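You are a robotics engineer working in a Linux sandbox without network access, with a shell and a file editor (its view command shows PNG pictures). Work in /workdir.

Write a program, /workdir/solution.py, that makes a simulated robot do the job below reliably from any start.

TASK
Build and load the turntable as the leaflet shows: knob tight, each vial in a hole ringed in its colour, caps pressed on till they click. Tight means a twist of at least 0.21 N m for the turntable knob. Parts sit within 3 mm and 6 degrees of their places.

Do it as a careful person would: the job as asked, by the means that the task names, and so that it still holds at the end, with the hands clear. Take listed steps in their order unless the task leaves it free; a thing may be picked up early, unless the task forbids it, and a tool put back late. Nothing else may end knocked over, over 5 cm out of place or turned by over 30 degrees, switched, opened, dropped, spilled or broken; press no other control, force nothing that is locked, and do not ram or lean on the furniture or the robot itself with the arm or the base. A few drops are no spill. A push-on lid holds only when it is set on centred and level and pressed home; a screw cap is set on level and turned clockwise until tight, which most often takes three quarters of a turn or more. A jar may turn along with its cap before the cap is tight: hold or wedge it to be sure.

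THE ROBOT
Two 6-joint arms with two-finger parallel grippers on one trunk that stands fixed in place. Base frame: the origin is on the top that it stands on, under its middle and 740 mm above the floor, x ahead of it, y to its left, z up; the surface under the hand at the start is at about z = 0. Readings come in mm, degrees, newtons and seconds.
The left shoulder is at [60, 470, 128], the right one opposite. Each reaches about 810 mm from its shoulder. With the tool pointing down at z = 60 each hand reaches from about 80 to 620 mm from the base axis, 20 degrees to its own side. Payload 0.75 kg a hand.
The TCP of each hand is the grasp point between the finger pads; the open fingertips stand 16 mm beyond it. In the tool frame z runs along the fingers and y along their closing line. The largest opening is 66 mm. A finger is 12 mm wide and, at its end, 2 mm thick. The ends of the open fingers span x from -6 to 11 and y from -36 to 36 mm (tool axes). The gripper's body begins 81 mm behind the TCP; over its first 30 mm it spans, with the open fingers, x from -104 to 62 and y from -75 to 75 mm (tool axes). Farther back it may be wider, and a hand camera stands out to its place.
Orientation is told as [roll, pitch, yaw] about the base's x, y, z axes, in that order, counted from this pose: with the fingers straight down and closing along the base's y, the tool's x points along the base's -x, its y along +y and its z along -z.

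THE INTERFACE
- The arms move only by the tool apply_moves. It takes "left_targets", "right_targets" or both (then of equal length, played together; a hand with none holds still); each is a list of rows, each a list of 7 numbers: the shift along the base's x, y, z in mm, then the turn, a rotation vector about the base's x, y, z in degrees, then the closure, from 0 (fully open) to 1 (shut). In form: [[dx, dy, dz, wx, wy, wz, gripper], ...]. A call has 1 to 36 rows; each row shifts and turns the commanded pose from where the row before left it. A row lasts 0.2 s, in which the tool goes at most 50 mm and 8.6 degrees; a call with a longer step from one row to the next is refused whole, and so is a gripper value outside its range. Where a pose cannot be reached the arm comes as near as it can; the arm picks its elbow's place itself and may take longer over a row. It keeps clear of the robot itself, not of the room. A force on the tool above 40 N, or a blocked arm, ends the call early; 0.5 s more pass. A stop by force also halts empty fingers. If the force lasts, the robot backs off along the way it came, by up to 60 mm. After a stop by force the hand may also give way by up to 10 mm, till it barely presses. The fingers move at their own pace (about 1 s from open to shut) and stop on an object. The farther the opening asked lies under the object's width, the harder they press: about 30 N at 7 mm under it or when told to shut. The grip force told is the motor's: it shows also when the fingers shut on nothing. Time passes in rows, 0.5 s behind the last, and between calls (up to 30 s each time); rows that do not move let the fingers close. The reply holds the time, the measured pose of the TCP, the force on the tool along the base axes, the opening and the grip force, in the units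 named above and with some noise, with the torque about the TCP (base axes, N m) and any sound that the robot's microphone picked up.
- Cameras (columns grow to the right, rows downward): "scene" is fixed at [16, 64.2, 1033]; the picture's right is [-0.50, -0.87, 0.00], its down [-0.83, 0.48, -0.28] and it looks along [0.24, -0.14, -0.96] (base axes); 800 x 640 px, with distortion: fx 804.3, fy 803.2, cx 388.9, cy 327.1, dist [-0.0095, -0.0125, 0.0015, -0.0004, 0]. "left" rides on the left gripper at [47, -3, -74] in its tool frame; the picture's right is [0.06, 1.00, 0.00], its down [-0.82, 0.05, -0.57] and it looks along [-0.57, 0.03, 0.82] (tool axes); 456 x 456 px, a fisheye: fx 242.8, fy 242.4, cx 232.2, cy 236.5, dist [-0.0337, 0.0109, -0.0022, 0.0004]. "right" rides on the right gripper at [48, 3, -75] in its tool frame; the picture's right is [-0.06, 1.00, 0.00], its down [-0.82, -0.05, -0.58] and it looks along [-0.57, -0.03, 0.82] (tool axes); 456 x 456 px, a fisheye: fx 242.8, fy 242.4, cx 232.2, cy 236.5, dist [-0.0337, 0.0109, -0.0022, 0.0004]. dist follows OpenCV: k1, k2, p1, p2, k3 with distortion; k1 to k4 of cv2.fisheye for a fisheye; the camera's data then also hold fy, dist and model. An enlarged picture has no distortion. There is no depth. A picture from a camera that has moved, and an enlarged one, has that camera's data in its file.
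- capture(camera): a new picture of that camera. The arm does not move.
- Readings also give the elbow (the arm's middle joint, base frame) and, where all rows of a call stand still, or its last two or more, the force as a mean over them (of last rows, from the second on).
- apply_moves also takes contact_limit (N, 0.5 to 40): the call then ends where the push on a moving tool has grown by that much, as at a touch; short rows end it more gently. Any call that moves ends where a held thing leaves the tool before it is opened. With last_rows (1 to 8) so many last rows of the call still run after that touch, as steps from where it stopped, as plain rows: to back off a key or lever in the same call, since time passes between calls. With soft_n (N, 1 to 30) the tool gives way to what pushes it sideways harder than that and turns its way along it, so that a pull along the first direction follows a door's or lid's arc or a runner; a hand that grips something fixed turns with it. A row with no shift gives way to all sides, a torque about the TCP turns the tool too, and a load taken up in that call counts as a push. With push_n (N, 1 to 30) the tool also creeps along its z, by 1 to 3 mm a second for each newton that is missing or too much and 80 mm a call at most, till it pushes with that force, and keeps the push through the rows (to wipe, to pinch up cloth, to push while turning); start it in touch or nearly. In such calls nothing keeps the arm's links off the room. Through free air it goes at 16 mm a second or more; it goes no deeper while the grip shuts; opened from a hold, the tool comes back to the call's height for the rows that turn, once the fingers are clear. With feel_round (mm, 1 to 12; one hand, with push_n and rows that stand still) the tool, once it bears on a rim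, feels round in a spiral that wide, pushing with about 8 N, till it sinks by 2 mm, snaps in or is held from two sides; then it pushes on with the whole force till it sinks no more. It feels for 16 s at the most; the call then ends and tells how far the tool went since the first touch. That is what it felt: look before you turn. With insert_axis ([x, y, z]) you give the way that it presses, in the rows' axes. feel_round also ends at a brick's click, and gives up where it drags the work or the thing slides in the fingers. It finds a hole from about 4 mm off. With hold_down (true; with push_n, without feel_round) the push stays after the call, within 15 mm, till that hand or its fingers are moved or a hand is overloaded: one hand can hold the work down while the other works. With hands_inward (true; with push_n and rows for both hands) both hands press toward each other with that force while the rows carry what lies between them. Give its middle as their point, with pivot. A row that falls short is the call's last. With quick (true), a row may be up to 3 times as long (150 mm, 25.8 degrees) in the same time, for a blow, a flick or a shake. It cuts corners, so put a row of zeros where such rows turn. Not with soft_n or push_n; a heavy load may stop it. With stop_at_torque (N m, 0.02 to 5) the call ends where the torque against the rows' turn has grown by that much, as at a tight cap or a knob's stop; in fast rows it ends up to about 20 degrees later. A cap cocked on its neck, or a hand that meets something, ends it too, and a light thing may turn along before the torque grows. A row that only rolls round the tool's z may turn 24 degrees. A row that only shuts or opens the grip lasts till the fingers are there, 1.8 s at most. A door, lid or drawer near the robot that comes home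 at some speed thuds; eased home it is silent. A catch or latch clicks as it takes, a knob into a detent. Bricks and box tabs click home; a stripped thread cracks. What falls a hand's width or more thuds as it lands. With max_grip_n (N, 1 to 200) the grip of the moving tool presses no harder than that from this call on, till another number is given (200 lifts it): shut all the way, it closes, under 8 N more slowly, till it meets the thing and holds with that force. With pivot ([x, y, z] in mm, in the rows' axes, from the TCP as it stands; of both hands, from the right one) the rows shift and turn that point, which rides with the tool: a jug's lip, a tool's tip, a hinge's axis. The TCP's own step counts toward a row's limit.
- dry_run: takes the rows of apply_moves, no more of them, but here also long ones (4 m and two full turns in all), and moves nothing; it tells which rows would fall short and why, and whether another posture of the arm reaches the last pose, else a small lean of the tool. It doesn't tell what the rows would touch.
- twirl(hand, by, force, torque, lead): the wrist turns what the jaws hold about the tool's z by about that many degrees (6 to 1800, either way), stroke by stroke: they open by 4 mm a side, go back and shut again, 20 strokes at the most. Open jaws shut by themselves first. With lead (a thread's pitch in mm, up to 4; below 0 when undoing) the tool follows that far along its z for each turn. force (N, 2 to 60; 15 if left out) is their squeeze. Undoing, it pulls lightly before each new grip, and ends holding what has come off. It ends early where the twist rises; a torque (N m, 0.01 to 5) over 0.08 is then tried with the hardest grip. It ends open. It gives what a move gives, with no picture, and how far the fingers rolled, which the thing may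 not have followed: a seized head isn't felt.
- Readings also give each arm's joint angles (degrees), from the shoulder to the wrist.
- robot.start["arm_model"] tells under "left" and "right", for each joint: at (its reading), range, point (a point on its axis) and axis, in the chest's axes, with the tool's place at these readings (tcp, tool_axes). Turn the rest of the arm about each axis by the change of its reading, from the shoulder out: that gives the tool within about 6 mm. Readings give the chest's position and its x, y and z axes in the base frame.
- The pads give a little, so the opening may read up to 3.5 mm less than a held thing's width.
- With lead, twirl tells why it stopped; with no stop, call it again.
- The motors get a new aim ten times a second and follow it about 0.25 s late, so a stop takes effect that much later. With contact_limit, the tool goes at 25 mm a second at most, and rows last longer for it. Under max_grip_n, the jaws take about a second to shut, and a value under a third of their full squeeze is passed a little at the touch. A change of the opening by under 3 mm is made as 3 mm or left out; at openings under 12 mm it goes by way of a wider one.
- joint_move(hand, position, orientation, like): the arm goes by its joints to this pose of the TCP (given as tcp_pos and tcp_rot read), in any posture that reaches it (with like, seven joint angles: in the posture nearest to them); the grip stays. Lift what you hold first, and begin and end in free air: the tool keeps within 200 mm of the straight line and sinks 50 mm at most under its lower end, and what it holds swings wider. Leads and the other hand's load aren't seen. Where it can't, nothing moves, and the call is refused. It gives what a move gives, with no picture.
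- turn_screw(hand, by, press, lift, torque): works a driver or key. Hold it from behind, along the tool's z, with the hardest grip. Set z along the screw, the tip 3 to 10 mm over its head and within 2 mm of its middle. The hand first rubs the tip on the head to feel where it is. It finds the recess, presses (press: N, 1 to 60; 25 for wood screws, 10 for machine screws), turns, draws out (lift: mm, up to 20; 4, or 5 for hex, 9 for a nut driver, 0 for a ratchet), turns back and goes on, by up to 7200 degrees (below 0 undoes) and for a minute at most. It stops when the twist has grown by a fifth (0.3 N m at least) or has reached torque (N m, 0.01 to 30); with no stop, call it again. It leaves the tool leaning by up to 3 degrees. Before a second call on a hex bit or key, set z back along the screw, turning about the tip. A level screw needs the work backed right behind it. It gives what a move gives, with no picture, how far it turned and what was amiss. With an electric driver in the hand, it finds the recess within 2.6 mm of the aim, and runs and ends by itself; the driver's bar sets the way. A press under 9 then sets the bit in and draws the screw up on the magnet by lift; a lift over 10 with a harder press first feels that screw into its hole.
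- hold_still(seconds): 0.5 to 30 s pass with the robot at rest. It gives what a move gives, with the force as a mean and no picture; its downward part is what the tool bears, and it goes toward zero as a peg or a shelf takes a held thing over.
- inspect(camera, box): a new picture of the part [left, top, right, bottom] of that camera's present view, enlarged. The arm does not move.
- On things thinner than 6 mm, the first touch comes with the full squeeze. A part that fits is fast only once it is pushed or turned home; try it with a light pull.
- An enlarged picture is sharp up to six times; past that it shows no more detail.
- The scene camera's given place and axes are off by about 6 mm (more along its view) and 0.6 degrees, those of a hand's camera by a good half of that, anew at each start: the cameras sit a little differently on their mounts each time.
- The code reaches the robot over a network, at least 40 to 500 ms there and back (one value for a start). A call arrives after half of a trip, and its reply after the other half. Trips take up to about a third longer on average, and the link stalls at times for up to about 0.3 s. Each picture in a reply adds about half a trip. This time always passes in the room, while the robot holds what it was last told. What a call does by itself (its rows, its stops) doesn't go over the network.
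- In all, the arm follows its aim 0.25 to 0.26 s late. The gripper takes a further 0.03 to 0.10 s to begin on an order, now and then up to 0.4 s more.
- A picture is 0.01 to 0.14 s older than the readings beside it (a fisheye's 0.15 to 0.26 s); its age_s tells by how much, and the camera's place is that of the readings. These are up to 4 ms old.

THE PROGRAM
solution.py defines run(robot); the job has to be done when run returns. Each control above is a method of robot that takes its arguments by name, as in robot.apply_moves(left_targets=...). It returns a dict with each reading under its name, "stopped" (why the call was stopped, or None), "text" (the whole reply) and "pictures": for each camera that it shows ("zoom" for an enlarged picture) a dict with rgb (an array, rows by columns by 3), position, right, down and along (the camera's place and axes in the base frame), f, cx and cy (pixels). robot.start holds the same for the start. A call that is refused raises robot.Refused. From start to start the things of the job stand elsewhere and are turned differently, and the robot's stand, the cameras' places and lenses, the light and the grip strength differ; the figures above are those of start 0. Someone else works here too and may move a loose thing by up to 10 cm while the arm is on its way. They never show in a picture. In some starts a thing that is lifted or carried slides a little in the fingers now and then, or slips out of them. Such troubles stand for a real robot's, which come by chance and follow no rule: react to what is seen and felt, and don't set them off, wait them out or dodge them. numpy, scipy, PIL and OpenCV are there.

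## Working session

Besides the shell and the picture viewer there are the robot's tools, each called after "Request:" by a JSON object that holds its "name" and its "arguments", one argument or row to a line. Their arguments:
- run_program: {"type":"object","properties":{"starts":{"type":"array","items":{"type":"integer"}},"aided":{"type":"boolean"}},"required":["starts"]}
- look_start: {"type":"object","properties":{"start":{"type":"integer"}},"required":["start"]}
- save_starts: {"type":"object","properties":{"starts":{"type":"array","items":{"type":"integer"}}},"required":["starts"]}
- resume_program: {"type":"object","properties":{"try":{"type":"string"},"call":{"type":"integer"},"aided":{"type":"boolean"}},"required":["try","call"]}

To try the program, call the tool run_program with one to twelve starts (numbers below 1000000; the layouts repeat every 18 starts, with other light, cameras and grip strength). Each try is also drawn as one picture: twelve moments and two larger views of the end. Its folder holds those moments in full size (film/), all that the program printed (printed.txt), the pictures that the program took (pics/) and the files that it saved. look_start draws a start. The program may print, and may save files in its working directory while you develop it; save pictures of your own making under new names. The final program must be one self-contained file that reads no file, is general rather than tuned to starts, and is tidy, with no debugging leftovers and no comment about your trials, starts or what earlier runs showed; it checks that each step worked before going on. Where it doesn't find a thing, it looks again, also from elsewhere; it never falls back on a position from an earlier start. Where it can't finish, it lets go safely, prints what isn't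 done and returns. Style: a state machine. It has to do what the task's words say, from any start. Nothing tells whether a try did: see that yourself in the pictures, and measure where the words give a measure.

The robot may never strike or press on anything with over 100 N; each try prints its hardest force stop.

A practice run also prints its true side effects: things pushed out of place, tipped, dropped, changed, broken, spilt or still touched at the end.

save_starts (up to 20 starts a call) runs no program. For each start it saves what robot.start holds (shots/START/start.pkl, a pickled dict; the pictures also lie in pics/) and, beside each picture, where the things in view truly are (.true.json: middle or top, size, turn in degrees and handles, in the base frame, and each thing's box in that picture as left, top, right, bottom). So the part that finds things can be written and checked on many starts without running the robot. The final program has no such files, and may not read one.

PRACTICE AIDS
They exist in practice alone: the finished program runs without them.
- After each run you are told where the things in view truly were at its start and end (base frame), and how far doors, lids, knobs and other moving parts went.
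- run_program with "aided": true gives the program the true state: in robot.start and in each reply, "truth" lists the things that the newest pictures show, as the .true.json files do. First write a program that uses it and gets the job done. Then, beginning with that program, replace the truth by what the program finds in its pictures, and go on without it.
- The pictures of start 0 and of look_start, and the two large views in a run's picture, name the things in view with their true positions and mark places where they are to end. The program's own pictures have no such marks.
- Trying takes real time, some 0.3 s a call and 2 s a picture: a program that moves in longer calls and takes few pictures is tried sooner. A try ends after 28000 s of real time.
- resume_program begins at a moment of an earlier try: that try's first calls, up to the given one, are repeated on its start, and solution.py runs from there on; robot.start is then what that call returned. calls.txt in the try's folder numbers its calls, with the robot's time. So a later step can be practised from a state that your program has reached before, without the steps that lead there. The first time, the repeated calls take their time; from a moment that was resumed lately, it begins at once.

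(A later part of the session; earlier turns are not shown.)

```bash
cd /workdir; cat src/e_world.py src/f_plan.py
```

```text
# ---------------------------------------------------------------- what is where

NEEDED = dict(spacer=3, plate=1, knob=1, cap=6, **dict.fromkeys(VIALS, 2))
CERTAIN = 2.0                           # the likeness of a part that was examined closely
PATIENCE = 12                           # troubles with one place, after which it is given up
TABLE = np.array([[x, y, 0.0] for x in range(-30, 650, 50) for y in range(-560, 420, 50) if x < 480 or y < 250])
NEARBY = np.vstack([polar(radius, around(count)) for radius, count in ((0, 1), (50, 6), (100, 12), (140, 16))])
BORDER, CLUTTER_TOP = 385.0, 125.0      # so far left of the leaflet's middle, a neighbour's things begin
WALL = 210.0                            # and so far behind its lower edge, the wall
MAST_FOOT, MAST_AXIS, MAST_R = np.array([0, 0, 66.0]), np.array([-.317, 0, .948]), 40.0       # the robot's trunk

# Balls that cover the hand, in the tool frame: x, y, z, radius (a finger's y counts from its pad).
FINGER_BALLS = np.array([[-1, 1, 15, 1.2], [7, 1, 15, 1.2], [-3, 2, 7, 2], [8, 2, 7, 2], [-5, 3.5, -3, 3.5],
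                         [9, 3.5, -3, 3.5], [-9, 6, -18, 6], [11, 6, -18, 6], [-13, 10, -38, 10],
                         [17, 10, -38, 10], [-15, 11, -58, 12], [18, 11, -58, 12]], float)
BODY_BALLS = np.array([[x, y, -95, 17] for x in (-16, 16) for y in (-62, -30, 0, 30, 62)]
                      + [[50, 0, -82, 16], [-55, 0, -122, 26], [-82, 0, -118, 30], [0, 0, -140, 42],
                         [0, 0, -200, 42]], float)


@dataclass(eq=False)
class Part:
    kind: str
    pose: Pose              # of the spot under its middle
    likeness: float = 1.0
    posture: int = UPRIGHT
    failures: int = 0

    def __post_init__(self):
        if self.kind != 'plate' and self.posture != LYING:
            self.pose = Pose(self.pose.p)

    @property
    def middle(self):
        return self.pose(UP * middle_height(self.kind, self.posture))

    @property
    def propped(self):
        """Whether the part is the plate, and rests on something else than the table."""
        return self.kind == 'plate' and (self.pose.p[2] > 3 or self.pose.tilt > 2.5 * DEG)

    def posts(self):
        """Upright cylinders that cover the part: x, y, radius, top."""
        radius, height, (x, y, z) = RADIUS[self.kind], HEIGHT[self.kind], self.pose.p
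        if self.posture == LYING:
            points = self.pose(np.linspace(-1, 1, 4)[:, None] * [max(0, height / 2 - .7 * radius), 0, 0])
            return [[x, y, 1.1 * radius, z + 2 * radius] for x, y, _ in points]
        rim = z + PLATE_THICK + DISC_R * np.sin(self.pose.tilt)
        return [[x, y, radius, z + height]] + [[x, y, DISC_R, rim]] * (self.kind == 'plate')


@dataclass(eq=False)
class Slot:
    """A place on the turntable: what belongs there, and where, in the turntable's frame."""
    kind: str
    place: np.ndarray
    name: str
    begun: bool = False     # the part is there, but not yet fast
    filled: bool = False
    clicked: bool = False   # a cap that was pressed, and was heard to take
    doubtful: bool = False  # the vial under a cap may lean
    misses: int = 0         # looks in a row at which the part did not show
    failures: int = 0

    @property
    def given_up(self):
        return self.failures >= PATIENCE


def from_mast(points):
    """The vectors to points from the nearest places on the trunk's axis."""
    return points - MAST_FOOT - np.maximum(0, (points - MAST_FOOT) @ MAST_AXIS)[..., None] * MAST_AXIS


def part_balls(kind, posture):
    """Balls that cover a part, in the frame of the spot under it."""
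    if kind == 'plate':
        return np.c_[np.vstack([polar(DISC_R - 4, around(24), 4), polar(45, around(12), 4)]), np.full(36, 4)]
    return np.c_[body(kind, resting(kind, posture), 4, HEIGHT[kind] - 4, RADIUS[kind] - 4)[::2], np.full(16, 4)]


def hand_balls(gap):
    fingers = [(FINGER_BALLS + [0, gap / 2, 0, 0]) * [1, side, 1, 1] for side in (-1, 1)]
    return np.vstack(fingers + [BODY_BALLS])


class World:
    """Where things were last seen, and how far a hand is from them."""

    def __init__(self, shoulders):
        self.base = self.leaflet = self.colours = self.last_seen = None
        self.leaflet_doubt = 15.0
        self.parts, self.slots, self.wood = [], [], set()
        self.phantoms = []      # parts that seemed to be there, but that the fingers did not find
        self.fixed = [[0, 0, 44, 70]]
        for x, y, _ in shoulders:
            self.fixed += [[x, y, 105, 14], [x, y, 66, 160]]

    def of_kind(self, kind):
        return [part for part in self.parts if part.kind == kind]

    def seat(self, slot):
        return self.base @ Pose(slot.place)

    def lay_out(self):
        """List the turntable's places in the order of the leaflet."""
        holes = [(index + 1, colour, hole_place(index)) for index, colour in enumerate(self.colours) if colour]
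        self.slots = [Slot('spacer', pin_place(index), f'spacer {index + 1}') for index in range(3)]
        self.slots += [Slot('plate', UP * PLATE_SEAT, 'hole plate'), Slot('knob', UP * (PLATE_SEAT + HUB_TOP), 'knob')]
        self.slots += [Slot(colour, flat(place, BASE_TOP), f'vial in hole {number}') for number, colour, place in holes]
        self.slots += [Slot('cap', flat(place, CAP_SEAT), f'cap in hole {number}') for number, _, place in holes]

    def has(self, kind):
        return any(slot.filled and slot.kind == kind for slot in self.slots)

    def vial_at(self, slot):
        """The place of the vial in the same hole as a place; None where that is not in a hole."""
        return next((s for s in self.slots if s.kind in VIALS and norm((s.place - slot.place)[:2]) < 1), None)

    def next_slot(self):
        """The next place to fill.  Only a vial or a cap that was given up may be passed over."""
        for slot in self.slots:
            if slot.filled or (slot.kind == 'cap' and not self.vial_at(slot).filled):
                continue
            if not slot.given_up:
                return slot
            if not self.vial_at(slot):
                break
        return None

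    def lacking(self):
        """The kinds of which fewer loose parts are known than are still needed."""
        return [kind for kind in NEEDED if len(self.of_kind(kind))
                < sum(slot.kind == kind and not (slot.begun or slot.filled or slot.given_up) for slot in self.slots)]

    def off_limits(self, point, eye=None):
        """Whether a point is the neighbour's, or lies under the leaflet, or behind it as seen from an eye."""
        if self.leaflet is None:
            return False
        line = self.leaflet.inv(np.linspace(point, point if eye is None else eye, 40))
        return line[0, 0] > WALL - 20 or line[0, 1] > BORDER - 15 or self.leaflet_gap(line).min() < 0

    def leaflet_gap(self, points):
        """How far points (in the leaflet's frame) are from the leaflet, or from the neighbour's."""
        depth, across, z = np.moveaxis(points, -1, 0)
        beside = np.minimum(np.abs(across) - LEAFLET_HALF, BORDER - across)
        before = z * np.cos(LEAFLET_SLOPE + DEG) - depth * np.sin(LEAFLET_SLOPE + DEG)
        return np.max([beside, before, z - LEAFLET_TOP], axis=0) - self.leaflet_doubt

    def level(self, point, margin=0.0):
        """The height of the table or the disc that is under a point."""
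        discs = [(self.base, PLATE_SEAT + PLATE_THICK if self.has('plate') else BASE_TOP)]
        discs += [(part.pose, PLATE_THICK) for part in self.of_kind('plate')]
        return max([top for disc, top in discs if disc and norm((point - disc.p)[:2]) < DISC_R + margin], default=0.0)

    def on_disc(self, point):
        return self.level(point, 5) > 0

    def note(self, kind, pose, likeness):
        """Enter a part that was seen, or bring its entry up to date."""
        for part in self.of_kind(kind):
            if norm(part.pose.p - pose.p) < 2 * RADIUS[kind] + 4:
                if likeness > part.likeness - .15:
                    part.pose, part.likeness = pose, max(likeness, part.likeness)
                return
        self.parts.append(Part(kind, pose, likeness))

    def lose(self, part):
        self.parts = [other for other in self.parts if other is not part]
        self.last_seen = flat(part.pose.p)

    def room(self, points, without=None):
        """How far points of the table are from all that stands on it, leaving out a part or slot."""
        posts = self.posts(without)
        room = (norm(points[:, None, :2] - posts[:, :2]) - posts[:, 2]).min(1)
        if self.leaflet is None:
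            return room
        local = self.leaflet.inv(points)
        return np.min([room, -local[:, 0], BORDER - 30 - local[:, 1]], axis=0)

    def free_spots(self, kind, near, without=None):
        """Places on the table with room for a part and the fingers, the nearest to a point first."""
        grid = np.array([[x, y, 0.0] for x in range(130, 460, 25) for y in range(-420, 330, 25)])
        grid = grid[self.room(grid, without) > (DISC_R + 12 if kind == 'plate' else RADIUS[kind] + 35)]
        return [Pose(point) for point in grid[norm(grid - flat(near)).argsort()]]

    def posts(self, without=None):
        """Everything but the leaflet as upright cylinders (x, y, radius, top), leaving out a part or slot."""
        posts = self.fixed + [[x, y, 8, RACK_TOP + 5] for x, y in self.wood]
        posts += [post for part in self.parts if part is not without for post in part.posts()]
        if self.base is None:
            return np.array(posts, float)
        x, y, _ = self.base.p
        if not isinstance(without, Slot):
            posts.append([x, y, DISC_R, PLATE_SEAT + PLATE_THICK if self.has('plate') else BASE_TOP])
        elif without.kind in ('plate', 'knob'):
            return np.array(posts, float)
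        posts += [[x, y, 8, 40], [x, y, 4, SPINDLE_TOP]]
        for slot in self.slots:
            x, y, z = self.seat(slot).p
            if isinstance(without, Slot) and norm((slot.place - without.place)[:2]) < 1:
                continue
            if slot.kind == 'spacer':
                posts.append([x, y, 3, PIN_TOP])
            if slot.filled or slot.begun:
                posts.append([x, y, RADIUS[slot.kind], z + HEIGHT[slot.kind]])
        return np.array(posts, float)

    def posts_round(self, part):
        """The posts that may be in the way of a hand that takes a part: not those that it rests on."""
        posts = self.posts(part)
        return posts[posts[:, 3] > part.pose.p[2]]

    def clearance(self, tools, balls, posts):
        """For each tool pose, the smallest gap between the balls and anything but the table.

        A gap to the trunk counts for less, since the robot keeps its own distance from that.
        """
        points = np.array([tool(balls[:, :3]) for tool in tools])
        middle = points.reshape(-1, 3).mean(0)
        posts = posts[norm(posts[:, :2] - middle[:2]) - posts[:, 2] < norm(points - middle).max() + 80]
        side = norm(points[..., None, :2] - posts[:, :2]) - posts[:, 2]
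        above = points[..., None, 2] - posts[:, 3]
        gaps = np.where((side > 0) & (above > 0), np.hypot(side, above), np.maximum(side, above))
        gaps = np.minimum(gaps.min(2, initial=80), .4 * (norm(from_mast(points)) - MAST_R) + .6 * balls[:, 3])
        if self.leaflet is not None:
            local = self.leaflet.inv(points)
            clutter = np.maximum(BORDER - local[..., 1], local[..., 2] - CLUTTER_TOP)
            gaps = np.min([gaps, self.leaflet_gap(local), clutter, self.leaflet.p[0] + WALL - points[..., 0]], axis=0)
        return (gaps - balls[:, 3]).min(1)


# ---------------------------------------------------------------- planning

LEANS = np.radians([0, 10, 19, 27, 34, 40, -10, -19])
GRIP_HEIGHT = dict(spacer=10.0, knob=11.0, cap=9.0, plate=12.0, **dict.fromkeys(VIALS, 29.0))
HOVER = 45.0                            # the hand looks at a part from this far above its grasp
LEAVE = 38.0                            # and must be able to rise this far from where it puts one
SPARE = 40.0                            # a turntable is drawn so near that the hand could rise this much more
BRUSH = 15.0                            # what it costs that the hand may brush past something
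OPEN, LOOSE = 16.0, 8.0                 # the fingers' opening beyond a part's width, to take it and to leave it


def tool_axes(yaw, lean):
    return rot_z(yaw) @ rot([0, -lean, 0]) @ DOWN


def grasp(kind, lean):
    """The tool's pose in the frame of the part that it holds."""
    axes = tool_axes(0, lean)
    return Pose(UP * GRIP_HEIGHT[kind] - axes @ [0 if kind == 'knob' else 2.5, 0, 10], axes)


def low_grasp(kind, posture, yaw, lean, height):
    """The tool's pose over the spot of a fallen part, the pads at a height along the part."""
    axes = tool_axes(yaw, lean)
    tool = Pose(resting(kind, posture)(UP * height) - axes @ [2.5, 0, 12], axes)
    return tool.raised(max(0, 1.5 - tool(FINGER)[:, 2].min()))


def turning_grasps(kind, posture):
    """Grasps with which the hand clears the table both before and after a quarter turn of the part."""
    return [low_grasp(kind, posture, yaw * DEG, lean * DEG, GRIP_HEIGHT[kind])
            for yaw, lean in ((0, -40), (0, -35), (180, 50), (180, 55))]


def stance_cost(world, arm, tool, gap, posts, rise, least=1.0):
    """How awkward a tool pose is, with the way up from it; infinite where it will not do."""
    if not (arm.reaches(tool) and arm.reaches(tool.raised(rise))):
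        return np.inf
    room = world.clearance([tool.raised(h) for h in np.linspace(0, rise, 4)], hand_balls(gap), posts).min()
    q, cramp = arm.joints(tool), arm.cramp(tool)
    if room < least or cramp > 9:
        return np.inf
    posture = (q[5] / 2) ** 2 + q[3] ** 2 + (max(0, 35 - q[2] / DEG) / 15) ** 2
    return (max(0, 14 - room) / 4) ** 2 + BRUSH * (room < 1) + posture + 2 * cramp


@dataclass
class Plan:
    """One hand's way to take a part."""
    cost: float
    arm: Arm
    hand: Pose                  # the tool, in the frame of the spot under the part
    width: float                # of the part between the fingers
    posture: int = UPRIGHT      # in which the part is to be put down
    after: Pose = Pose()        # the frame that will then be the spot under it
    play: float = OPEN          # the fingers' opening beyond the width
    least: float = 1.0          # the room that the hand must have; under 0 it may brush past things

    def rate(self, world, spot, posts, rise):
        return stance_cost(world, self.arm, spot @ self.hand, self.width + self.play, posts, rise, self.least)


def best_first(ways):
    return sorted((plan for plan in ways if np.isfinite(plan.cost)), key=lambda plan: plan.cost)


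def spun(index):
    return Pose(R=rot_z(around(24)[index]))


def spins(world, arm, goal, hand, gap, posts, rise):
    """The cost of a grasp at a pose, for each of 24 turns about the upright."""
    return np.array([stance_cost(world, arm, goal @ spun(index) @ hand, gap, posts, rise) for index in range(24)])


def plans(world, arms, part, goal, slot=None):
    """The ways to bring an upright part to a goal with one grasp."""
    kind, width, found = part.kind, 2 * RADIUS[part.kind], []
    posts_here, posts_there = world.posts_round(part), world.posts(slot or part)
    for arm, lean in itertools.product(arms, [0] if slot and kind == 'knob' else LEANS):
        if max(norm((pose.p - arm.chain.shoulder)[:2]) for pose in (part.pose, goal)) > 600 + 200 * abs(lean):
            continue
        hand = grasp(kind, lean)
        take = spins(world, arm, part.pose, hand, width + OPEN, posts_here, HOVER)
        if np.isfinite(take.min()):
            put = spins(world, arm, goal, hand, width + LOOSE, posts_there, HOVER)
            costs = take + (put if slot and kind == 'plate' else put.min()) + (lean / (20 * DEG)) ** 2
            found.append(Plan(costs.min(), arm, spun(costs.argmin()) @ hand, width))
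    return best_first(found)


def salvage_plans(world, arms, part):
    """The ways to take a fallen or hemmed-in part: to turn it a quarter toward upright, or just to get it clear."""
    kind, posture, width, posts = part.kind, part.posture, 2 * RADIUS[part.kind], world.posts_round(part)
    after = resting(kind, posture) @ resting(kind, posture - 1).inv
    turns = {UPRIGHT: [], LYING: [0, 12] if kind == 'spacer' else [0], INVERTED: range(24)}[posture]
    grasps = [(0, spun(turn) @ hand, width, posture - 1, spun(turn) @ after)
              for turn in turns for hand in turning_grasps(kind, posture)]
    for turn, lean in itertools.product(range(0, 24, 6 if posture == LYING else 1), LEANS):
        hand = low_grasp(kind, posture, around(24)[turn], lean, HEIGHT[kind] / 2)
        by_its_ends = posture == LYING and turn % 12
        grasps.append((7 + (lean / (30 * DEG)) ** 2, hand, HEIGHT[kind] if by_its_ends else width, posture, Pose()))
    ways = [Plan(extra + 4 * (play < OPEN), arm, *details, play, -3.5)
            for arm, play, (extra, *details) in itertools.product(arms, (OPEN, LOOSE), grasps)]
    for plan in ways:
        plan.cost += plan.rate(world, part.pose, posts, HOVER)
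    return best_first(ways)


def stances(world, arms, slot, play=LOOSE, unlike=None):
    """The ways to get the fingers round a part that stands in its place; if need be, crosswise to another way."""
    found, posts, width = [], world.posts(slot), 2 * RADIUS[slot.kind]
    likeness = 20 * np.sin(around(24) - np.arctan2(*unlike.hand.R[1::-1, 1])) ** 2 if unlike else 0
    for arm, lean in itertools.product(arms, [0] if slot.kind == 'knob' else LEANS):
        hand = grasp(slot.kind, lean)
        costs = spins(world, arm, world.seat(slot), hand, width + play, posts, LEAVE)
        costs += likeness + (lean / (20 * DEG)) ** 2
        found.append(Plan(costs.min(), arm, spun(costs.argmin()) @ hand, width, play=play))
    return best_first(found)


def within_reach(arm, tool):
    """The pose itself, or the first one toward the shoulder that the arm reaches."""
    inward = -polar(8, arm.heading(tool.p))
    for _ in range(30):
        if arm.reaches(tool, 0):
            break
        tool = tool.shifted(inward)
    return tool


def shortfall(world, arm, spare):
    """The shift of the turntable toward a shoulder that lets the hand work the knob, with height to spare."""
    over = flat(world.base.p, PLATE_SEAT + HUB_TOP + HOVER + spare)
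    tool = Pose(over, rot_z(arm.heading(over))) @ grasp('knob', 0)
    return within_reach(arm, tool).p - tool.p


def dragging_plans(world, arms, hub):
    """The ways to draw the turntable into a hand's reach by the plate's hub; short and free ones first."""
    ways = stances(world, arms, hub, OPEN)
    for plan in ways:
        shift = shortfall(world, plan.arm, SPARE)
        room = world.room(world.base.p + np.outer(np.linspace(.25, 1, 4), shift), hub).min() - DISC_R
        plan.cost += plan.rate(world, world.seat(hub).shifted(shift), world.posts(hub), LEAVE)
        plan.cost += norm(shift) / 10 + max(0, 8 - room)
    return best_first(ways)


def route(world, arm, target, balls):
    """The lowest clear way to a tool pose, as a list of joint angles."""
    start, posts = arm.tool, world.posts()
    ends = world.clearance([start, target], balls, posts)
    best = (-np.inf, None)
    for detour, level in itertools.product((0, 150), (0, 100, 135, 175, 230, 300)):
        corners = [within_reach(arm, tool.raised(max(0, level - tool.p[2]))) for tool in (start, target)]
        middle = [arm.joints(tool) for tool in corners]
        if detour:
            half = arm.pose(np.mean(middle, 0))
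            middle.insert(1, arm.joints(half.shifted(-polar(detour, arm.heading(half.p)))))
        path = (arm.line(corners[0])[:-1] + middle + arm.line(target, corners[1])) if level or detour else middle[1:]
        tools = [arm.pose(q) for a, b in zip([arm.q] + path, path)
                 for q in np.linspace(a, b, 2 + int(norm(b - a) / (3 * DEG)))[1:]]
        away = np.array([[norm(tool.p - end.p) for end in (start, target)] for tool in tools])
        needed = np.minimum(22, (ends - 2 + .12 * away).min(1))
        lowest = np.array([(tool(balls[:, :3])[:, 2] - balls[:, 3]).min() for tool in tools])
        spare = np.min([world.clearance(tools, balls, posts) - needed, lowest - np.minimum(25, .2 * away.min(1))])
        if spare >= 0:
            return path
        best = max(best, (spare, path), key=lambda entry: entry[0])
    return best[1]


def viewpoint(world, arm, point, distance, balls, roll=0.0, lean=0.0, aside=(38.0, 0.0)):
    """A tool pose that shows a point above the fingers, as near the wished roll and lean as can be."""
    posts, options = world.posts(), []
    for turn, tip, further in itertools.product(np.radians(np.arange(-150, 151, 15)), LEANS, (0, 40)):
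        cost = ((turn - roll) / (45 * DEG)) ** 2 + ((tip - lean) / (15 * DEG)) ** 2 + further / 30
        options.append((cost, turn, tip, further))
    for _, turn, tip, further in sorted(options):
        axes = tool_axes(arm.heading(point) + turn, tip)
        tool = Pose(point - axes @ [*aside, distance + further], axes)
        if arm.reaches(tool) and arm.cramp(tool) < 1 and world.clearance([tool], balls, posts)[0] > 28:
            return tool
    return None
```

```bash
cd /workdir; cat src/g_survey.py
```

```text
# ---------------------------------------------------------------- the robot in its room

class Trouble(Exception):
    """A step did not work out."""


class Cell:
    """The two arms and what they know of the table: moving about, and looking for things."""

    def __init__(self, robot):
        self.robot = robot
        self.arms = [Arm(robot, 'left'), Arm(robot, 'right')]
        self.world = World([arm.chain.shoulder for arm in self.arms])
        self.calibration = Calibration(self.arms)
        self.parked, self.examined = set(), []
        self.held, self.active = None, self.arms[0]

    def balls(self, arm):
        balls = hand_balls(max(arm.gap, FULL_GAP * (1 - arm.closure)))
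        if self.held and self.held.arm is arm:
            load = part_balls(self.held.kind, self.held.posture)
            balls = np.vstack([balls, np.c_[self.held.pose(load[:, :3]), load[:, 3]]])
        return balls

    def park(self, arm):
        if arm not in self.parked:
            heading = -np.sign(arm.chain.shoulder[1]) * 5 * DEG
            spot = Pose(flat(arm.chain.shoulder, 250) + polar(190, heading), tool_axes(heading, 0))
            arm.follow(route(self.world, arm, spot, self.balls(arm)), rest=0)
            self.parked.add(arm)

    def travel(self, arm, tool):
        for other in self.arms:
            if other is not arm:
                self.park(other)
        self.parked.discard(arm)
        self.active = arm
        arrived = arm.follow(route(self.world, arm, tool, self.balls(arm)), rest=5)
        if not (arrived or arm.stopped == OUT_OF_REACH and norm(arm.tool.p - tool.p) < 25):
            raise Trouble(f'the {arm.side} arm did not arrive ({arm.stopped})')

    def nearest(self, point):
        return min(self.arms, key=lambda arm: norm((point - arm.chain.shoulder)[:2]))

    def look_at(self, arm, point, distance, **wishes):
        """A view of a point, or None where the arm cannot get one."""
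        tool = viewpoint(self.world, arm, point, distance, self.balls(arm), **wishes)
        if tool is None:
            return None
        self.travel(arm, tool)
        return arm.look()

    def scene(self):
        for arm in self.arms:
            self.park(arm)
        return View(self.robot.capture(camera='scene')['pictures']['scene'])

    def spot_discs(self, view, middle, half, slack):
        """Look for the base and the loose plate in a view: the fits, by name."""
        world, fits = self.world, {}
        base = search_base(view, middle, half, slack)
        if base and abs(base.pose.p[2]) < 40:
            fits['base'], world.base = base, base.pose.levelled(0)
        plate = search_plate(view, middle, half, slack, colours=world.colours)
        if plate and abs(plate[0].pose.p[2]) < 40:
            fits['plate'], world.colours = plate
            world.parts = [p for p in world.parts if p.kind != 'plate'] + [Part('plate', plate[0].pose.levelled(0))]
        return fits

    def disc(self, name):
        """The pose of the base or of the loose plate, or None."""
        return self.world.base if name == 'base' else next((p.pose for p in self.world.of_kind('plate')), None)

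    def spot_lost_plate(self, view, middle):
        """Look for the plate with a calibrated camera; after a fall it may lean on something."""
        for z, slack in ((0, 5), (15, 12), (30, 12), (50, 12)):
            found = search_plate(view, middle, 260, slack, z, self.world.colours)
            dbg('lost plate', z, found and (found[0].pose.p, found[0].pose.tilt / DEG, found[0].share, found[0].count))
            if found:
                self.world.parts.append(Part('plate', found[0].pose))
                return

    def scout(self, name):
        """Look down on the table from high up, here and there, until a disc shows."""
        for x, roll in ((280, 0), (200, 50), (330, -50)):
            points = [np.array([x, y, 0.0]) for y in (220, -100, 60, 360, -300)]
            for point in [self.world.last_seen] * bool(self.world.slots) + points:
                if self.disc(name) is not None:
                    return
                view = self.look_at(self.nearest(point), point, 240, roll=roll * DEG)
                if view is not None and self.world.slots:
                    self.spot_lost_plate(view, point)
                elif view is not None:
                    self.spot_discs(view, point, 260, 5)

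    def sight(self, arm, name, roll, lean, distance):
        """Take one calibration view of a disc."""
        point = flat(self.disc(name).p, BASE_TOP if name == 'base' else PLATE_THICK)
        view = self.look_at(arm, point, distance, roll=roll * DEG, lean=lean * DEG)
        if view is None:
            return
        for disc, fit in self.spot_discs(view, point, 220, 5).items():
            if fit.count > (125 if disc == 'base' else 200):
                self.calibration.add(arm, view, disc, fit)
        if self.calibration.sightings:
            self.calibration.update()

    def sight_leaflet(self):
        """Measure the leaflet's lower corners, since parts may stand close to it."""
        world, middles = self.world, []
        for side in (-1, 1, -1):
            if len(middles) == 2:
                break
            point = world.leaflet([20, side * (LEAFLET_HALF - 30), 35])
            view = self.look_at(self.nearest(point), point, 150)
            middle = view and (fit_corner(view, world.leaflet, side)
                               or fit_corner(view, search_leaflet(view, world.base.p), side))
            dbg('corner', middle and world.leaflet.inv(middle.p))
            if middle:
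                middles = [other for other in middles if norm(other.p - middle.p) < 20] + [middle]
                world.leaflet = Pose(np.mean([m.p for m in middles], 0), rot_z(np.mean([m.yaw for m in middles])))
        world.leaflet_doubt = (15.0, 9.0, 5.0)[len(middles)]

    def note(self, view):
        """Enter all the loose things that a view shows."""
        view = self.mask(view)
        for kind in MARKS:
            for pose, likeness in search_parts(view, kind):
                if not (self.world.off_limits(pose.p, view.camera.p) or self.world.on_disc(pose.p)):
                    self.world.note(kind, pose, likeness)
        self.world.wood |= {(8 * round(x / 8), 8 * round(y / 8)) for x, y, _ in search_wood(view)}

    def mask(self, view):
        """A copy of a view without the parts that are on the turntable or in the hand."""
        view = view.copy()
        for slot in self.world.slots:
            if slot.filled and slot.kind != 'plate' and not (slot.kind == 'spacer' and self.world.has('plate')):
                view.hide(body(slot.kind, self.world.seat(slot), low=20 if slot.kind in VIALS else 0), 3)
        if self.held and self.held.kind != 'plate':
            view.hide(body(self.held.kind, self.held.place), 4)
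        return view

    def examine(self, arm, wide, kind, point, known=None):
        """Take a close look at a point: the part of this kind that is there, however it lies, or None.

        Faint edges will do where they agree with a part that is known from another view.
        """
        level = self.world.level(point)
        fit, posture = recognise(arm.zoom(wide, point, 75), kind, point, level)
        dbg('examine', kind, point, posture, fit.share, fit.count, fit.pose.p, fit.pose.yaw / DEG)
        agrees = known and known.posture == posture and norm(fit.pose.p - known.pose.p) < 4
        found = fit.share > (.33 if agrees else .72 if level else .5) and fit.count > 40
        return Part(kind, fit.pose.levelled(level), CERTAIN, posture) if found else None

    def probe(self, arm, wide):
        """Examine whatever in a view may be one of the missing parts."""
        world, view = self.world, self.mask(wide)
        for part in world.parts:
            view.hide(body(part.kind, part.pose @ resting(part.kind, part.posture)), 3)
        for kind in MARKS:
            for pixel in search_hints(view, kind) if kind in world.lacking() else ():
                points = [view.ground(pixel, z + 9) for z in (PLATE_SEAT + PLATE_THICK, BASE_TOP, PLATE_THICK, 0)]
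                point = next((p for p in points if abs(world.level(p) + 9 - p[2]) < 1), points[-1])
                if kind not in world.lacking() or world.off_limits(point, view.camera.p) or any(
                        norm((other.pose.p - point)[:2]) < 10 and other.kind == kind
                        for other in world.of_kind(kind) + world.phantoms + self.examined):
                    continue
                self.examined.append(Part(kind, Pose(point)))
                part = self.examine(arm, wide, kind, point)
                if part:
                    world.parts.append(part)

    def sweep(self, points, roll=0.0, distance=175.0, enough=lambda: False):
        """Look over the table, until each of the points has been in plain view or enough is found."""
        world, self.examined = self.world, []
        points = np.array([p for p in points if not world.off_limits(p) and not world.on_disc(p)
                           and all(norm(p[:2] - post[:2]) > post[2] for post in world.fixed)])
        while len(points) and not enough():
            arm = min(self.arms, key=lambda a: (a in self.parked, a.side))
            mine = points[[self.nearest(p + [0, -60, 0]) is arm for p in points]]
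            if not len(mine):
                arm, mine = self.nearest(points[0] + [0, -60, 0]), points
            first = mine[norm(mine - arm.tool.p).argmin()]
            middle = mine[norm(mine - first) < 130].mean(0)
            view = self.look_at(arm, middle, distance, roll=roll)
            done = norm(points - first) < 1
            if view is not None:
                self.note(view)
                self.probe(arm, view)
                margin = np.vstack([polar(22, around(6), 0), UP * 45])
                done |= [view.shows(p + margin).all() and norm(p - view.camera.p) < 340
                         and not world.off_limits(p, view.camera.p) for p in points]
            points = points[~done]
```

```bash
cd /workdir; cat src/h_skills.py
```

```text
# ---------------------------------------------------------------- taking and putting

# Height above the table at which the foot of a part first meets what guides it.
ENTRY = dict(spacer=PIN_TOP, plate=SPINDLE_TOP, knob=SPINDLE_TOP, cap=BASE_TOP + 45,
             **dict.fromkeys(VIALS, PLATE_SEAT + PLATE_THICK))
ABOVE_ALL = 90.0                        # a part carried this high passes over the loaded turntable
TOUCH = 11.0                            # N; a push that has grown by this much is a contact


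@dataclass
class Held:
    arm: Arm
    kind: str
    pose: Pose          # of the spot that is to be under the part, in the tool frame
    width: float        # between the fingers
    posture: int        # in which it is to be put down
    spin: int = 0       # how it is to stand turned in its place
    refusals: int = 0   # spots on the table where it could not be stood

    @property
    def place(self):
        return self.arm.tool @ self.pose


class Hands(Cell):
    """What the hands do with the parts."""

    def __init__(self, robot):
        super().__init__(robot)
        self.watcher = None     # the arm that last had a view of the whole turntable, if nothing went wrong since

    def shape(self, kind):
        return plate_shape(self.world.colours) if kind == 'plate' else SHAPES[kind]

    def locate(self, arm, part):
        """The exact pose of a loose part near where it was last seen, or None."""
        view = arm.look()
        self.note(view)
        if part.kind == 'plate':
            spread = [9, 9, 9, 5, 5, 3] if part.propped else [9, 9, 1.5, .5, .5, 3]
            fit = fit_shape(view, self.shape('plate'), part.pose, spread, 5)
            dbg('locate plate', fit.pose.p - part.pose.p, fit.share, fit.count)
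            return fit.pose if fit.share > .7 else None
        poses = [pose for pose, _ in search_parts(view, part.kind) if norm(pose.p - part.pose.p) < 16]
        if poses and part.posture == UPRIGHT and part.kind != 'knob':       # a knob looks much the same upside down
            close = arm.zoom(view, poses[0]([0, 0, HEIGHT[part.kind] / 2]), 70)
            fit = fit_shape(close, SHAPES[part.kind], poses[0], [3, 3, .8, .3, .3, .01], 1.5)
            dbg('locate', part.kind, fit.pose.p - poses[0].p, fit.share, fit.count)
            if fit.share > .68:
                return Pose(fit.pose.p)
        seen = self.examine(arm, view, part.kind, part.middle, part)
        if seen is None:
            return None
        if part.kind == 'spacer' and seen.pose.R[:, 0] @ part.pose.R[:, 0] < 0:
            seen.pose = seen.pose @ spun(12)
        if seen.posture != part.posture or abs(wrap(seen.pose.yaw - part.pose.yaw)) > 20 * DEG:
            part.pose, part.likeness, part.posture = seen.pose, seen.likeness, seen.posture
            raise Trouble(f'the {part.kind} lies otherwise than it seemed to')
        return seen.pose

    def approach(self, arm, tool):
        """Move gently along a line.  A stop may come from the joints' friction; only one that repeats is a touch."""
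        for _ in range(4):
            before = arm.tool.p
            if arm.follow(arm.line(tool), stride=6, rest=5, contact_limit=TOUCH):
                return True
            dbg('touch', arm.tool.p - tool.p, arm.force)
            if norm(arm.tool.p - before) < 1 and norm(arm.tool.p - tool.p) > 3:
                break
        return norm(arm.tool.p - tool.p) < 3

    def settle(self, arm, tool, tolerance):
        """Bring the finger pads to a tool pose; False if something is in the way."""
        for attempt in range(6):
            if not self.approach(arm, tool):
                return False
            error = arm.tool([0, 0, 10]) - tool([0, 0, 10])
            dbg('settle', error)
            if norm(error * [1, 1, .6]) < tolerance + .15 * attempt:
                break
        return True

    def holds(self, arm, width):
        return -5 < arm.gap - width < 2.5

    def take(self, plan, part):
        world, arm, kind = self.world, plan.arm, part.kind
        arm.closure = 0.0
        self.travel(arm, (part.pose @ plan.hand).raised(HOVER))
        pose = self.locate(arm, part)
        if pose is None:
            world.lose(part)
            raise Trouble(f'the {kind} is not where it was')
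        part.pose = pose if part.propped else pose.levelled(part.pose.p[2])
        tool = pose @ plan.hand
        if np.isinf(plan.rate(world, pose, world.posts_round(part), HOVER - 15)):
            raise Trouble(f'no room for the hand at the {kind}')
        arm.closure = 1 - (plan.width + plan.play) / FULL_GAP
        arm.follow([arm.joints(tool.raised(HOVER - 12))])
        if not (self.approach(arm, tool.raised(5)) and self.settle(arm, tool, 1.1)):
            raise Trouble(f'the hand did not get down to the {kind}')
        arm.grip(0)
        dbg('gripped', arm.gap, arm.squeeze)
        if not self.holds(arm, plan.width):
            if arm.gap < 5:
                world.lose(part)
                world.phantoms.append(part)
            raise Trouble(f'the fingers missed the {kind}')
        hold = plan.hand.inv @ plan.after
        if part.posture == UPRIGHT:
            hold = arm.tool.inv @ pose
            hold = Pose(hold.p, swing(hold.R[:, 2], hold.R[:, 2] * [1, 0, 1] / norm(hold.R[::2, 2])) @ hold.R)
            hold.p[1] -= hold([0, 0, GRIP_HEIGHT[kind]])[1]
        self.held = Held(arm, kind, hold, plan.width, plan.posture)
        world.parts.remove(part)
        self.rise(arm)
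        self.check_hold()

    def check_hold(self):
        if not self.holds(self.held.arm, self.held.width):
            raise Trouble(f'the {self.held.kind} slipped out of the fingers')

    def measure_hold(self, wide):
        """Bring the held part's pose in the hand up to date, as it may have slid."""
        held, arm = self.held, self.held.arm
        guess = held.place
        view = wide if held.kind == 'plate' else arm.zoom(wide, guess([0, 0, HEIGHT[held.kind] / 2]), 60)
        across = arm.tool.R[:, 1]
        axes = np.c_[np.cross(across, guess.R[:, 2]), across, guess.R[:, 2]]
        spread = [2, .7, 2, 1, 5, 2 if held.kind == 'plate' else .01]
        fit = fit_shape(view, self.shape(held.kind), guess, spread, 2.5, axes)
        dbg('hold', (fit.pose.p - guess.p) @ axes, rot_vector(fit.pose.R @ guess.R.T) @ axes / DEG, fit.share, fit.count)
        if fit.share > .5:
            held.pose = arm.tool.inv @ fit.pose

    def track(self, view, reach):
        """Bring the turntable's pose up to date, from the base's rim or the mounted plate; False if it is not there."""
        world, view = self.world, self.mask(view)
        lift = Pose(UP * PLATE_SEAT * world.has('plate'))
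        shape = plate_shape(world.colours, mounted=True) if world.has('plate') else base_shape
        guess = world.base if reach < 3 else world.base.levelled(0)
        fit = fit_shape(view, shape, guess @ lift, [6, 6, 1.2, .35, .35, 3], reach)
        dbg('turntable', (fit.pose @ lift.inv).p - world.base.p, rot_vector(fit.pose.R @ world.base.R.T) / DEG, fit.share, fit.count)
        if fit.share < (.6 if fit.count > 50 else .75) or fit.count < 30:
            return False
        world.base = fit.pose @ lift.inv
        return True

    def overview(self, arm, axes):
        """Look at the whole turntable, the hand turned about as it will be for the work; find it anew if need be."""
        world = self.world
        lean = np.arcsin(axes[:, 2] @ np.cross(axes[:, 1], UP))
        roll = wrap(np.arctan2(-axes[0, 1], axes[1, 1]) - arm.heading(world.base.p))
        top = PLATE_SEAT if world.has('plate') else BASE_TOP
        for distance, turn in ((125, 0), (125, 0), (220, 0), (125, 1), (260, -1), (125, -1)):
            view = self.look_at(arm, flat(world.base.p, top), distance, roll=roll + turn, lean=lean)
            if view is None:
                continue
            if distance < 200 and self.track(view, 5):
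                self.watcher = arm
                return
            if world.has('plate'):
                fit, _ = search_plate(view, world.base.p, 160, 1, PLATE_SEAT, world.colours) or (None, None)
            else:
                fit = search_base(view, world.base.p, 160, 1)
            dbg('search turntable', fit and fit.pose.p)
            if fit:
                world.base = fit.pose.levelled(0)
        raise Trouble('the turntable is not to be seen')

    def base_is_under(self, view):
        """Whether the dark base shows through the holes of the held plate where it should, and only there."""
        place = self.held.place
        points = place(np.vstack([hole_place(index) + polar(r, around(12)) for index in range(8) for r in (3, 7)]))
        pixels = view.pixel(points[view.shows(points)])
        radius = norm((view.ground(pixels, BASE_TOP) - self.world.base.p)[:, :2])
        dark = view.sample(pixels).max(1) < .55 * view.level
        inside, outside = dark[(radius > 45) & (radius < 76)], dark[radius > 95]
        dbg('under', inside.sum(), len(inside), outside.sum(), len(outside))
        return (~inside).sum() <= .3 * len(inside) and outside.sum() <= .3 * len(outside)

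    def land(self, arm, hold, goal, tolerance):
        """Bring a pose in the tool frame down through a goal.  The shoulder alone does that, as joints stick."""
        ideal = arm.joints(goal @ hold.inv)
        sink = np.eye(6)[1] / -arm.chain.jacobian(ideal, goal.p)[2, 1]
        for attempt in range(20):
            q, height = arm.q, arm.tool(hold.p)[2] - goal.p[2]
            for _ in range(2):
                q = q + sink * ((arm.pose(q) @ hold).p[2] - goal.p[2])
            landing = arm.pose(q) @ hold
            miss, turn = (goal.p - landing.p)[:2], norm(rot_vector(goal.R @ landing.R.T))
            dbg('align', miss, turn / DEG, height)
            if norm(miss) < tolerance + .06 * attempt and turn < 1.3 * DEG and height < 7:
                break
            if turn > 1.3 * DEG or norm(miss) > 3 or height < 1:
                target = ideal - 8 * sink
            else:
                target = arm.q + sink * (height - 4.5) * (height >= 7)
                wrist = arm.chain.jacobian(q, landing.p)[:2, 3:5]
                step = np.linalg.solve(wrist, miss)
                target[3:5] += np.where(norm(wrist.T) * np.abs(step) > .22, step, 0)
            arm.follow([target], rest=5)
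        arm.follow([q + 3 * sink], stride=3, contact_limit=TOUCH + 3)

    def spin_costs(self, goal, slot=None):
        """The cost of putting the held part down, for each turn of the goal; for a fallen one, with the next grasp."""
        world, held, posts = self.world, self.held, self.world.posts(slot)
        costs = spins(world, held.arm, goal, held.pose.inv, held.width + LOOSE, posts, LEAVE)
        if slot and slot.kind == 'plate':
            costs[1:] = np.inf
        if held.posture != UPRIGHT and np.isfinite(costs.min()):
            costs += np.min([spins(world, held.arm, goal, hand, 2 * RADIUS[held.kind] + OPEN, posts, HOVER)
                             for hand in turning_grasps(held.kind, held.posture)], axis=0)
        return costs

    def entry(self, slot):
        """The pose in which the held part begins to be guided into its place."""
        return (self.world.seat(slot) @ spun(self.held.spin)).raised(ENTRY[slot.kind] - slot.place[2])

    def carry(self, pose):
        """Carry the held part to a pose: the view from there."""
        arm = self.held.arm
        self.travel(arm, within_reach(arm, pose @ self.held.pose.inv))
        self.check_hold()
        return arm.look()

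    def bring(self, slot):
        """Carry the held part to above all that stands on the turntable, and see that this is still there."""
        held = self.held
        for overviews in range(3):
            costs = self.spin_costs(self.world.seat(slot), slot)
            if np.isinf(costs.min()):
                raise Trouble(f'the hand cannot bring the {slot.name} to its place')
            held.spin = costs.argmin()
            view = self.carry(self.entry(slot).raised(ABOVE_ALL - ENTRY[slot.kind]))
            if self.base_is_under(view) if slot.kind == 'plate' else self.track(view, 5) or overviews == 2:
                return
            if slot.kind == 'plate':
                raise Trouble('the base is not under the plate')
            self.overview(held.arm, held.arm.tool.R)

    def offer(self, slot):
        """Hold the part just over its place, and measure both."""
        view = self.carry(self.entry(slot).raised(15))
        self.measure_hold(view)
        if slot.kind != 'plate' and not any(self.track(view, reach) for reach in (2, 6)):
            self.bring(slot)
            self.carry(self.entry(slot).raised(15))

    def foot(self, slot):
        """Where the held part stands, counted from its place."""
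        return self.world.seat(slot).inv(self.held.place.p)

    def set_down(self, slot, push):
        """Lower the held part into its place until it bears on something: where its foot is then."""
        arm = self.held.arm
        self.land(arm, self.held.pose, self.entry(slot), .4)
        dbg('entry', self.foot(slot), arm.stopped, arm.force)
        self.check_hold()
        return self.bear(slot, push, 1.6 + (ENTRY[slot.kind] - slot.place[2]) / 15)

    def bear(self, slot, push, seconds, **options):
        arm = self.held.arm
        arm.press(push, arm.rest(round(5 * seconds)), **options)
        dbg('bear', push, self.foot(slot), arm.stopped, arm.force, arm.heard)
        self.check_hold()
        return self.foot(slot)

    def stand(self, spot):
        """Put the held part down on the table."""
        held, arm = self.held, self.held.arm
        view = self.carry(spot.raised(30))
        if held.posture == UPRIGHT:
            self.measure_hold(view)
        self.approach(arm, spot.raised(4) @ held.pose.inv)
        arm.press(4, arm.rest(8))
        self.check_hold()
        place = held.place
        dbg('stood', place.p - spot.p, place.tilt / DEG)
        if place.p[2] > 5 and held.refusals < 2:
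            held.refusals += 1
            self.world.fixed.append([*spot.p[:2], 15, place.p[2]])
            raise Trouble(f'something is in the way of the {held.kind}')
        self.let_go()
        self.world.parts.append(Part(held.kind, place.levelled(0), CERTAIN, held.posture))

    def rise(self, arm, height=HOVER):
        """Lift the hand straight up; where the robot will not do that so near its trunk, on a slant away from it."""
        goal, away = arm.tool.raised(height), flat(from_mast(arm.tool([0, 0, -90])))
        for aside in (0, 40, 90):
            arm.follow(arm.line(within_reach(arm, goal.shifted(aside * away / norm(away)))), stride=15, rest=4)
            if not (arm.stopped == OUT_OF_REACH and norm(away) < 200):
                break

    def let_go(self, height=HOVER):
        held, self.held = self.held, None
        held.arm.grip(held.width + LOOSE)
        self.rise(held.arm, height)

    def close_in(self, plan, slot):
        """Get the open fingers round a part that stands in its place."""
        arm = plan.arm
        arm.closure = 1 - (plan.width + plan.play) / FULL_GAP
        self.overview(arm, self.world.base.R @ plan.hand.R)
        tool = self.world.seat(slot) @ plan.hand
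        self.travel(arm, tool.raised(LEAVE))
        if not (self.approach(arm, tool.raised(7)) and self.settle(arm, tool.raised(2), .8)):
            raise Trouble(f'the hand did not get down to the {slot.name}')

    def pinch(self, plan, slot):
        """Shut the fingers lightly on a part in its place and open them again, which rights it in that direction."""
        self.close_in(plan, slot)
        plan.arm.grip(plan.width - 4)
        dbg('pinched', plan.arm.gap, plan.arm.squeeze, plan.arm.force, plan.arm.heard)
        plan.arm.grip(plan.width + plan.play)
        self.rise(plan.arm, LEAVE)

    def drag(self, plan, slot, shift):
        """Slide the turntable over the table by a part on it.  The soft arm has to be aimed beyond the goal."""
        arm = plan.arm
        self.close_in(plan, slot)
        arm.grip(0)
        start, way, aimed = arm.tool.p, shift / norm(shift), 0.0
        for _ in range(12):
            missing = way @ (start + shift - arm.tool.p)
            if missing < 3 or arm.stopped or norm(arm.force) > 30 or not self.holds(arm, plan.width):
                break
            arm.nudge(way * min(missing, 12))
            aimed += min(missing, 12)
            dbg('dragged', arm.tool.p - start, aimed, rot_vector(arm.tool.R @ (self.world.base.R @ plan.hand.R).T) / DEG, arm.force, arm.gap, arm.heard)
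        moved = flat(arm.tool.p - start)
        if not arm.stopped:
            arm.nudge(moved - way * aimed)
        dbg('dragged', arm.tool.p - start, arm.force, arm.heard)
        self.world.base = self.world.base.shifted(moved)
        arm.grip(plan.width + plan.play)
        self.rise(arm, LEAVE)

    def seen_in_place(self, arm, slot):
        """The pose of a part at its place, too high or on a leaning vial though it may be; None if it is not there."""
        wide = arm.look()
        self.track(wide, 2.9)
        if slot.kind in VIALS:
            return self.world.seat(slot) if band_shows(wide, slot.kind, self.world.seat(slot)) else None
        above, spread = (4, [.3, .3, 5]) if slot.kind == 'knob' else (1, [1.5, 1.5, 1.5])
        guess = self.world.seat(slot).raised(above)
        close = arm.zoom(wide, guess([0, 0, 10]), 60)
        fit = fit_shape(close, SHAPES[slot.kind], guess, spread + [.3, .3, .01], 3.5)
        if slot.kind == 'cap' and fit.share < .8:
            pivot = self.world.base @ Pose(flat(slot.place, PLATE_SEAT))
            guesses = [pivot @ Pose(R=rot(lean)) @ pivot.inv @ guess for lean in polar(10 * DEG, around(8))]
            fits = [fit_shape(close, cap_shape, leaning, spread + [2, 2, .01], 3.5) for leaning in guesses]
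            fit = max([fit] + [other for other in fits if other.share > .7], key=lambda other: other.share)
        if slot.clicked:        # the cap's height is known, which tells its place more sharply
            top = fit.pose(UP * HEIGHT['cap'])
            fit.pose = fit.pose.shifted(close.ground(close.pixel(top), guess.p[2] - above + HEIGHT['cap']) - top)
        dbg('in place', self.world.seat(slot).inv(fit.pose.p), fit.share, fit.count, self.leaning(slot, fit.pose))
        return fit.pose if fit.share > .5 else None

    def leaning(self, slot, pose):
        """How far the top of a part is off to the side of its place."""
        return norm(self.world.seat(slot).inv(pose([0, 0, HEIGHT[slot.kind]]))[:2])
```

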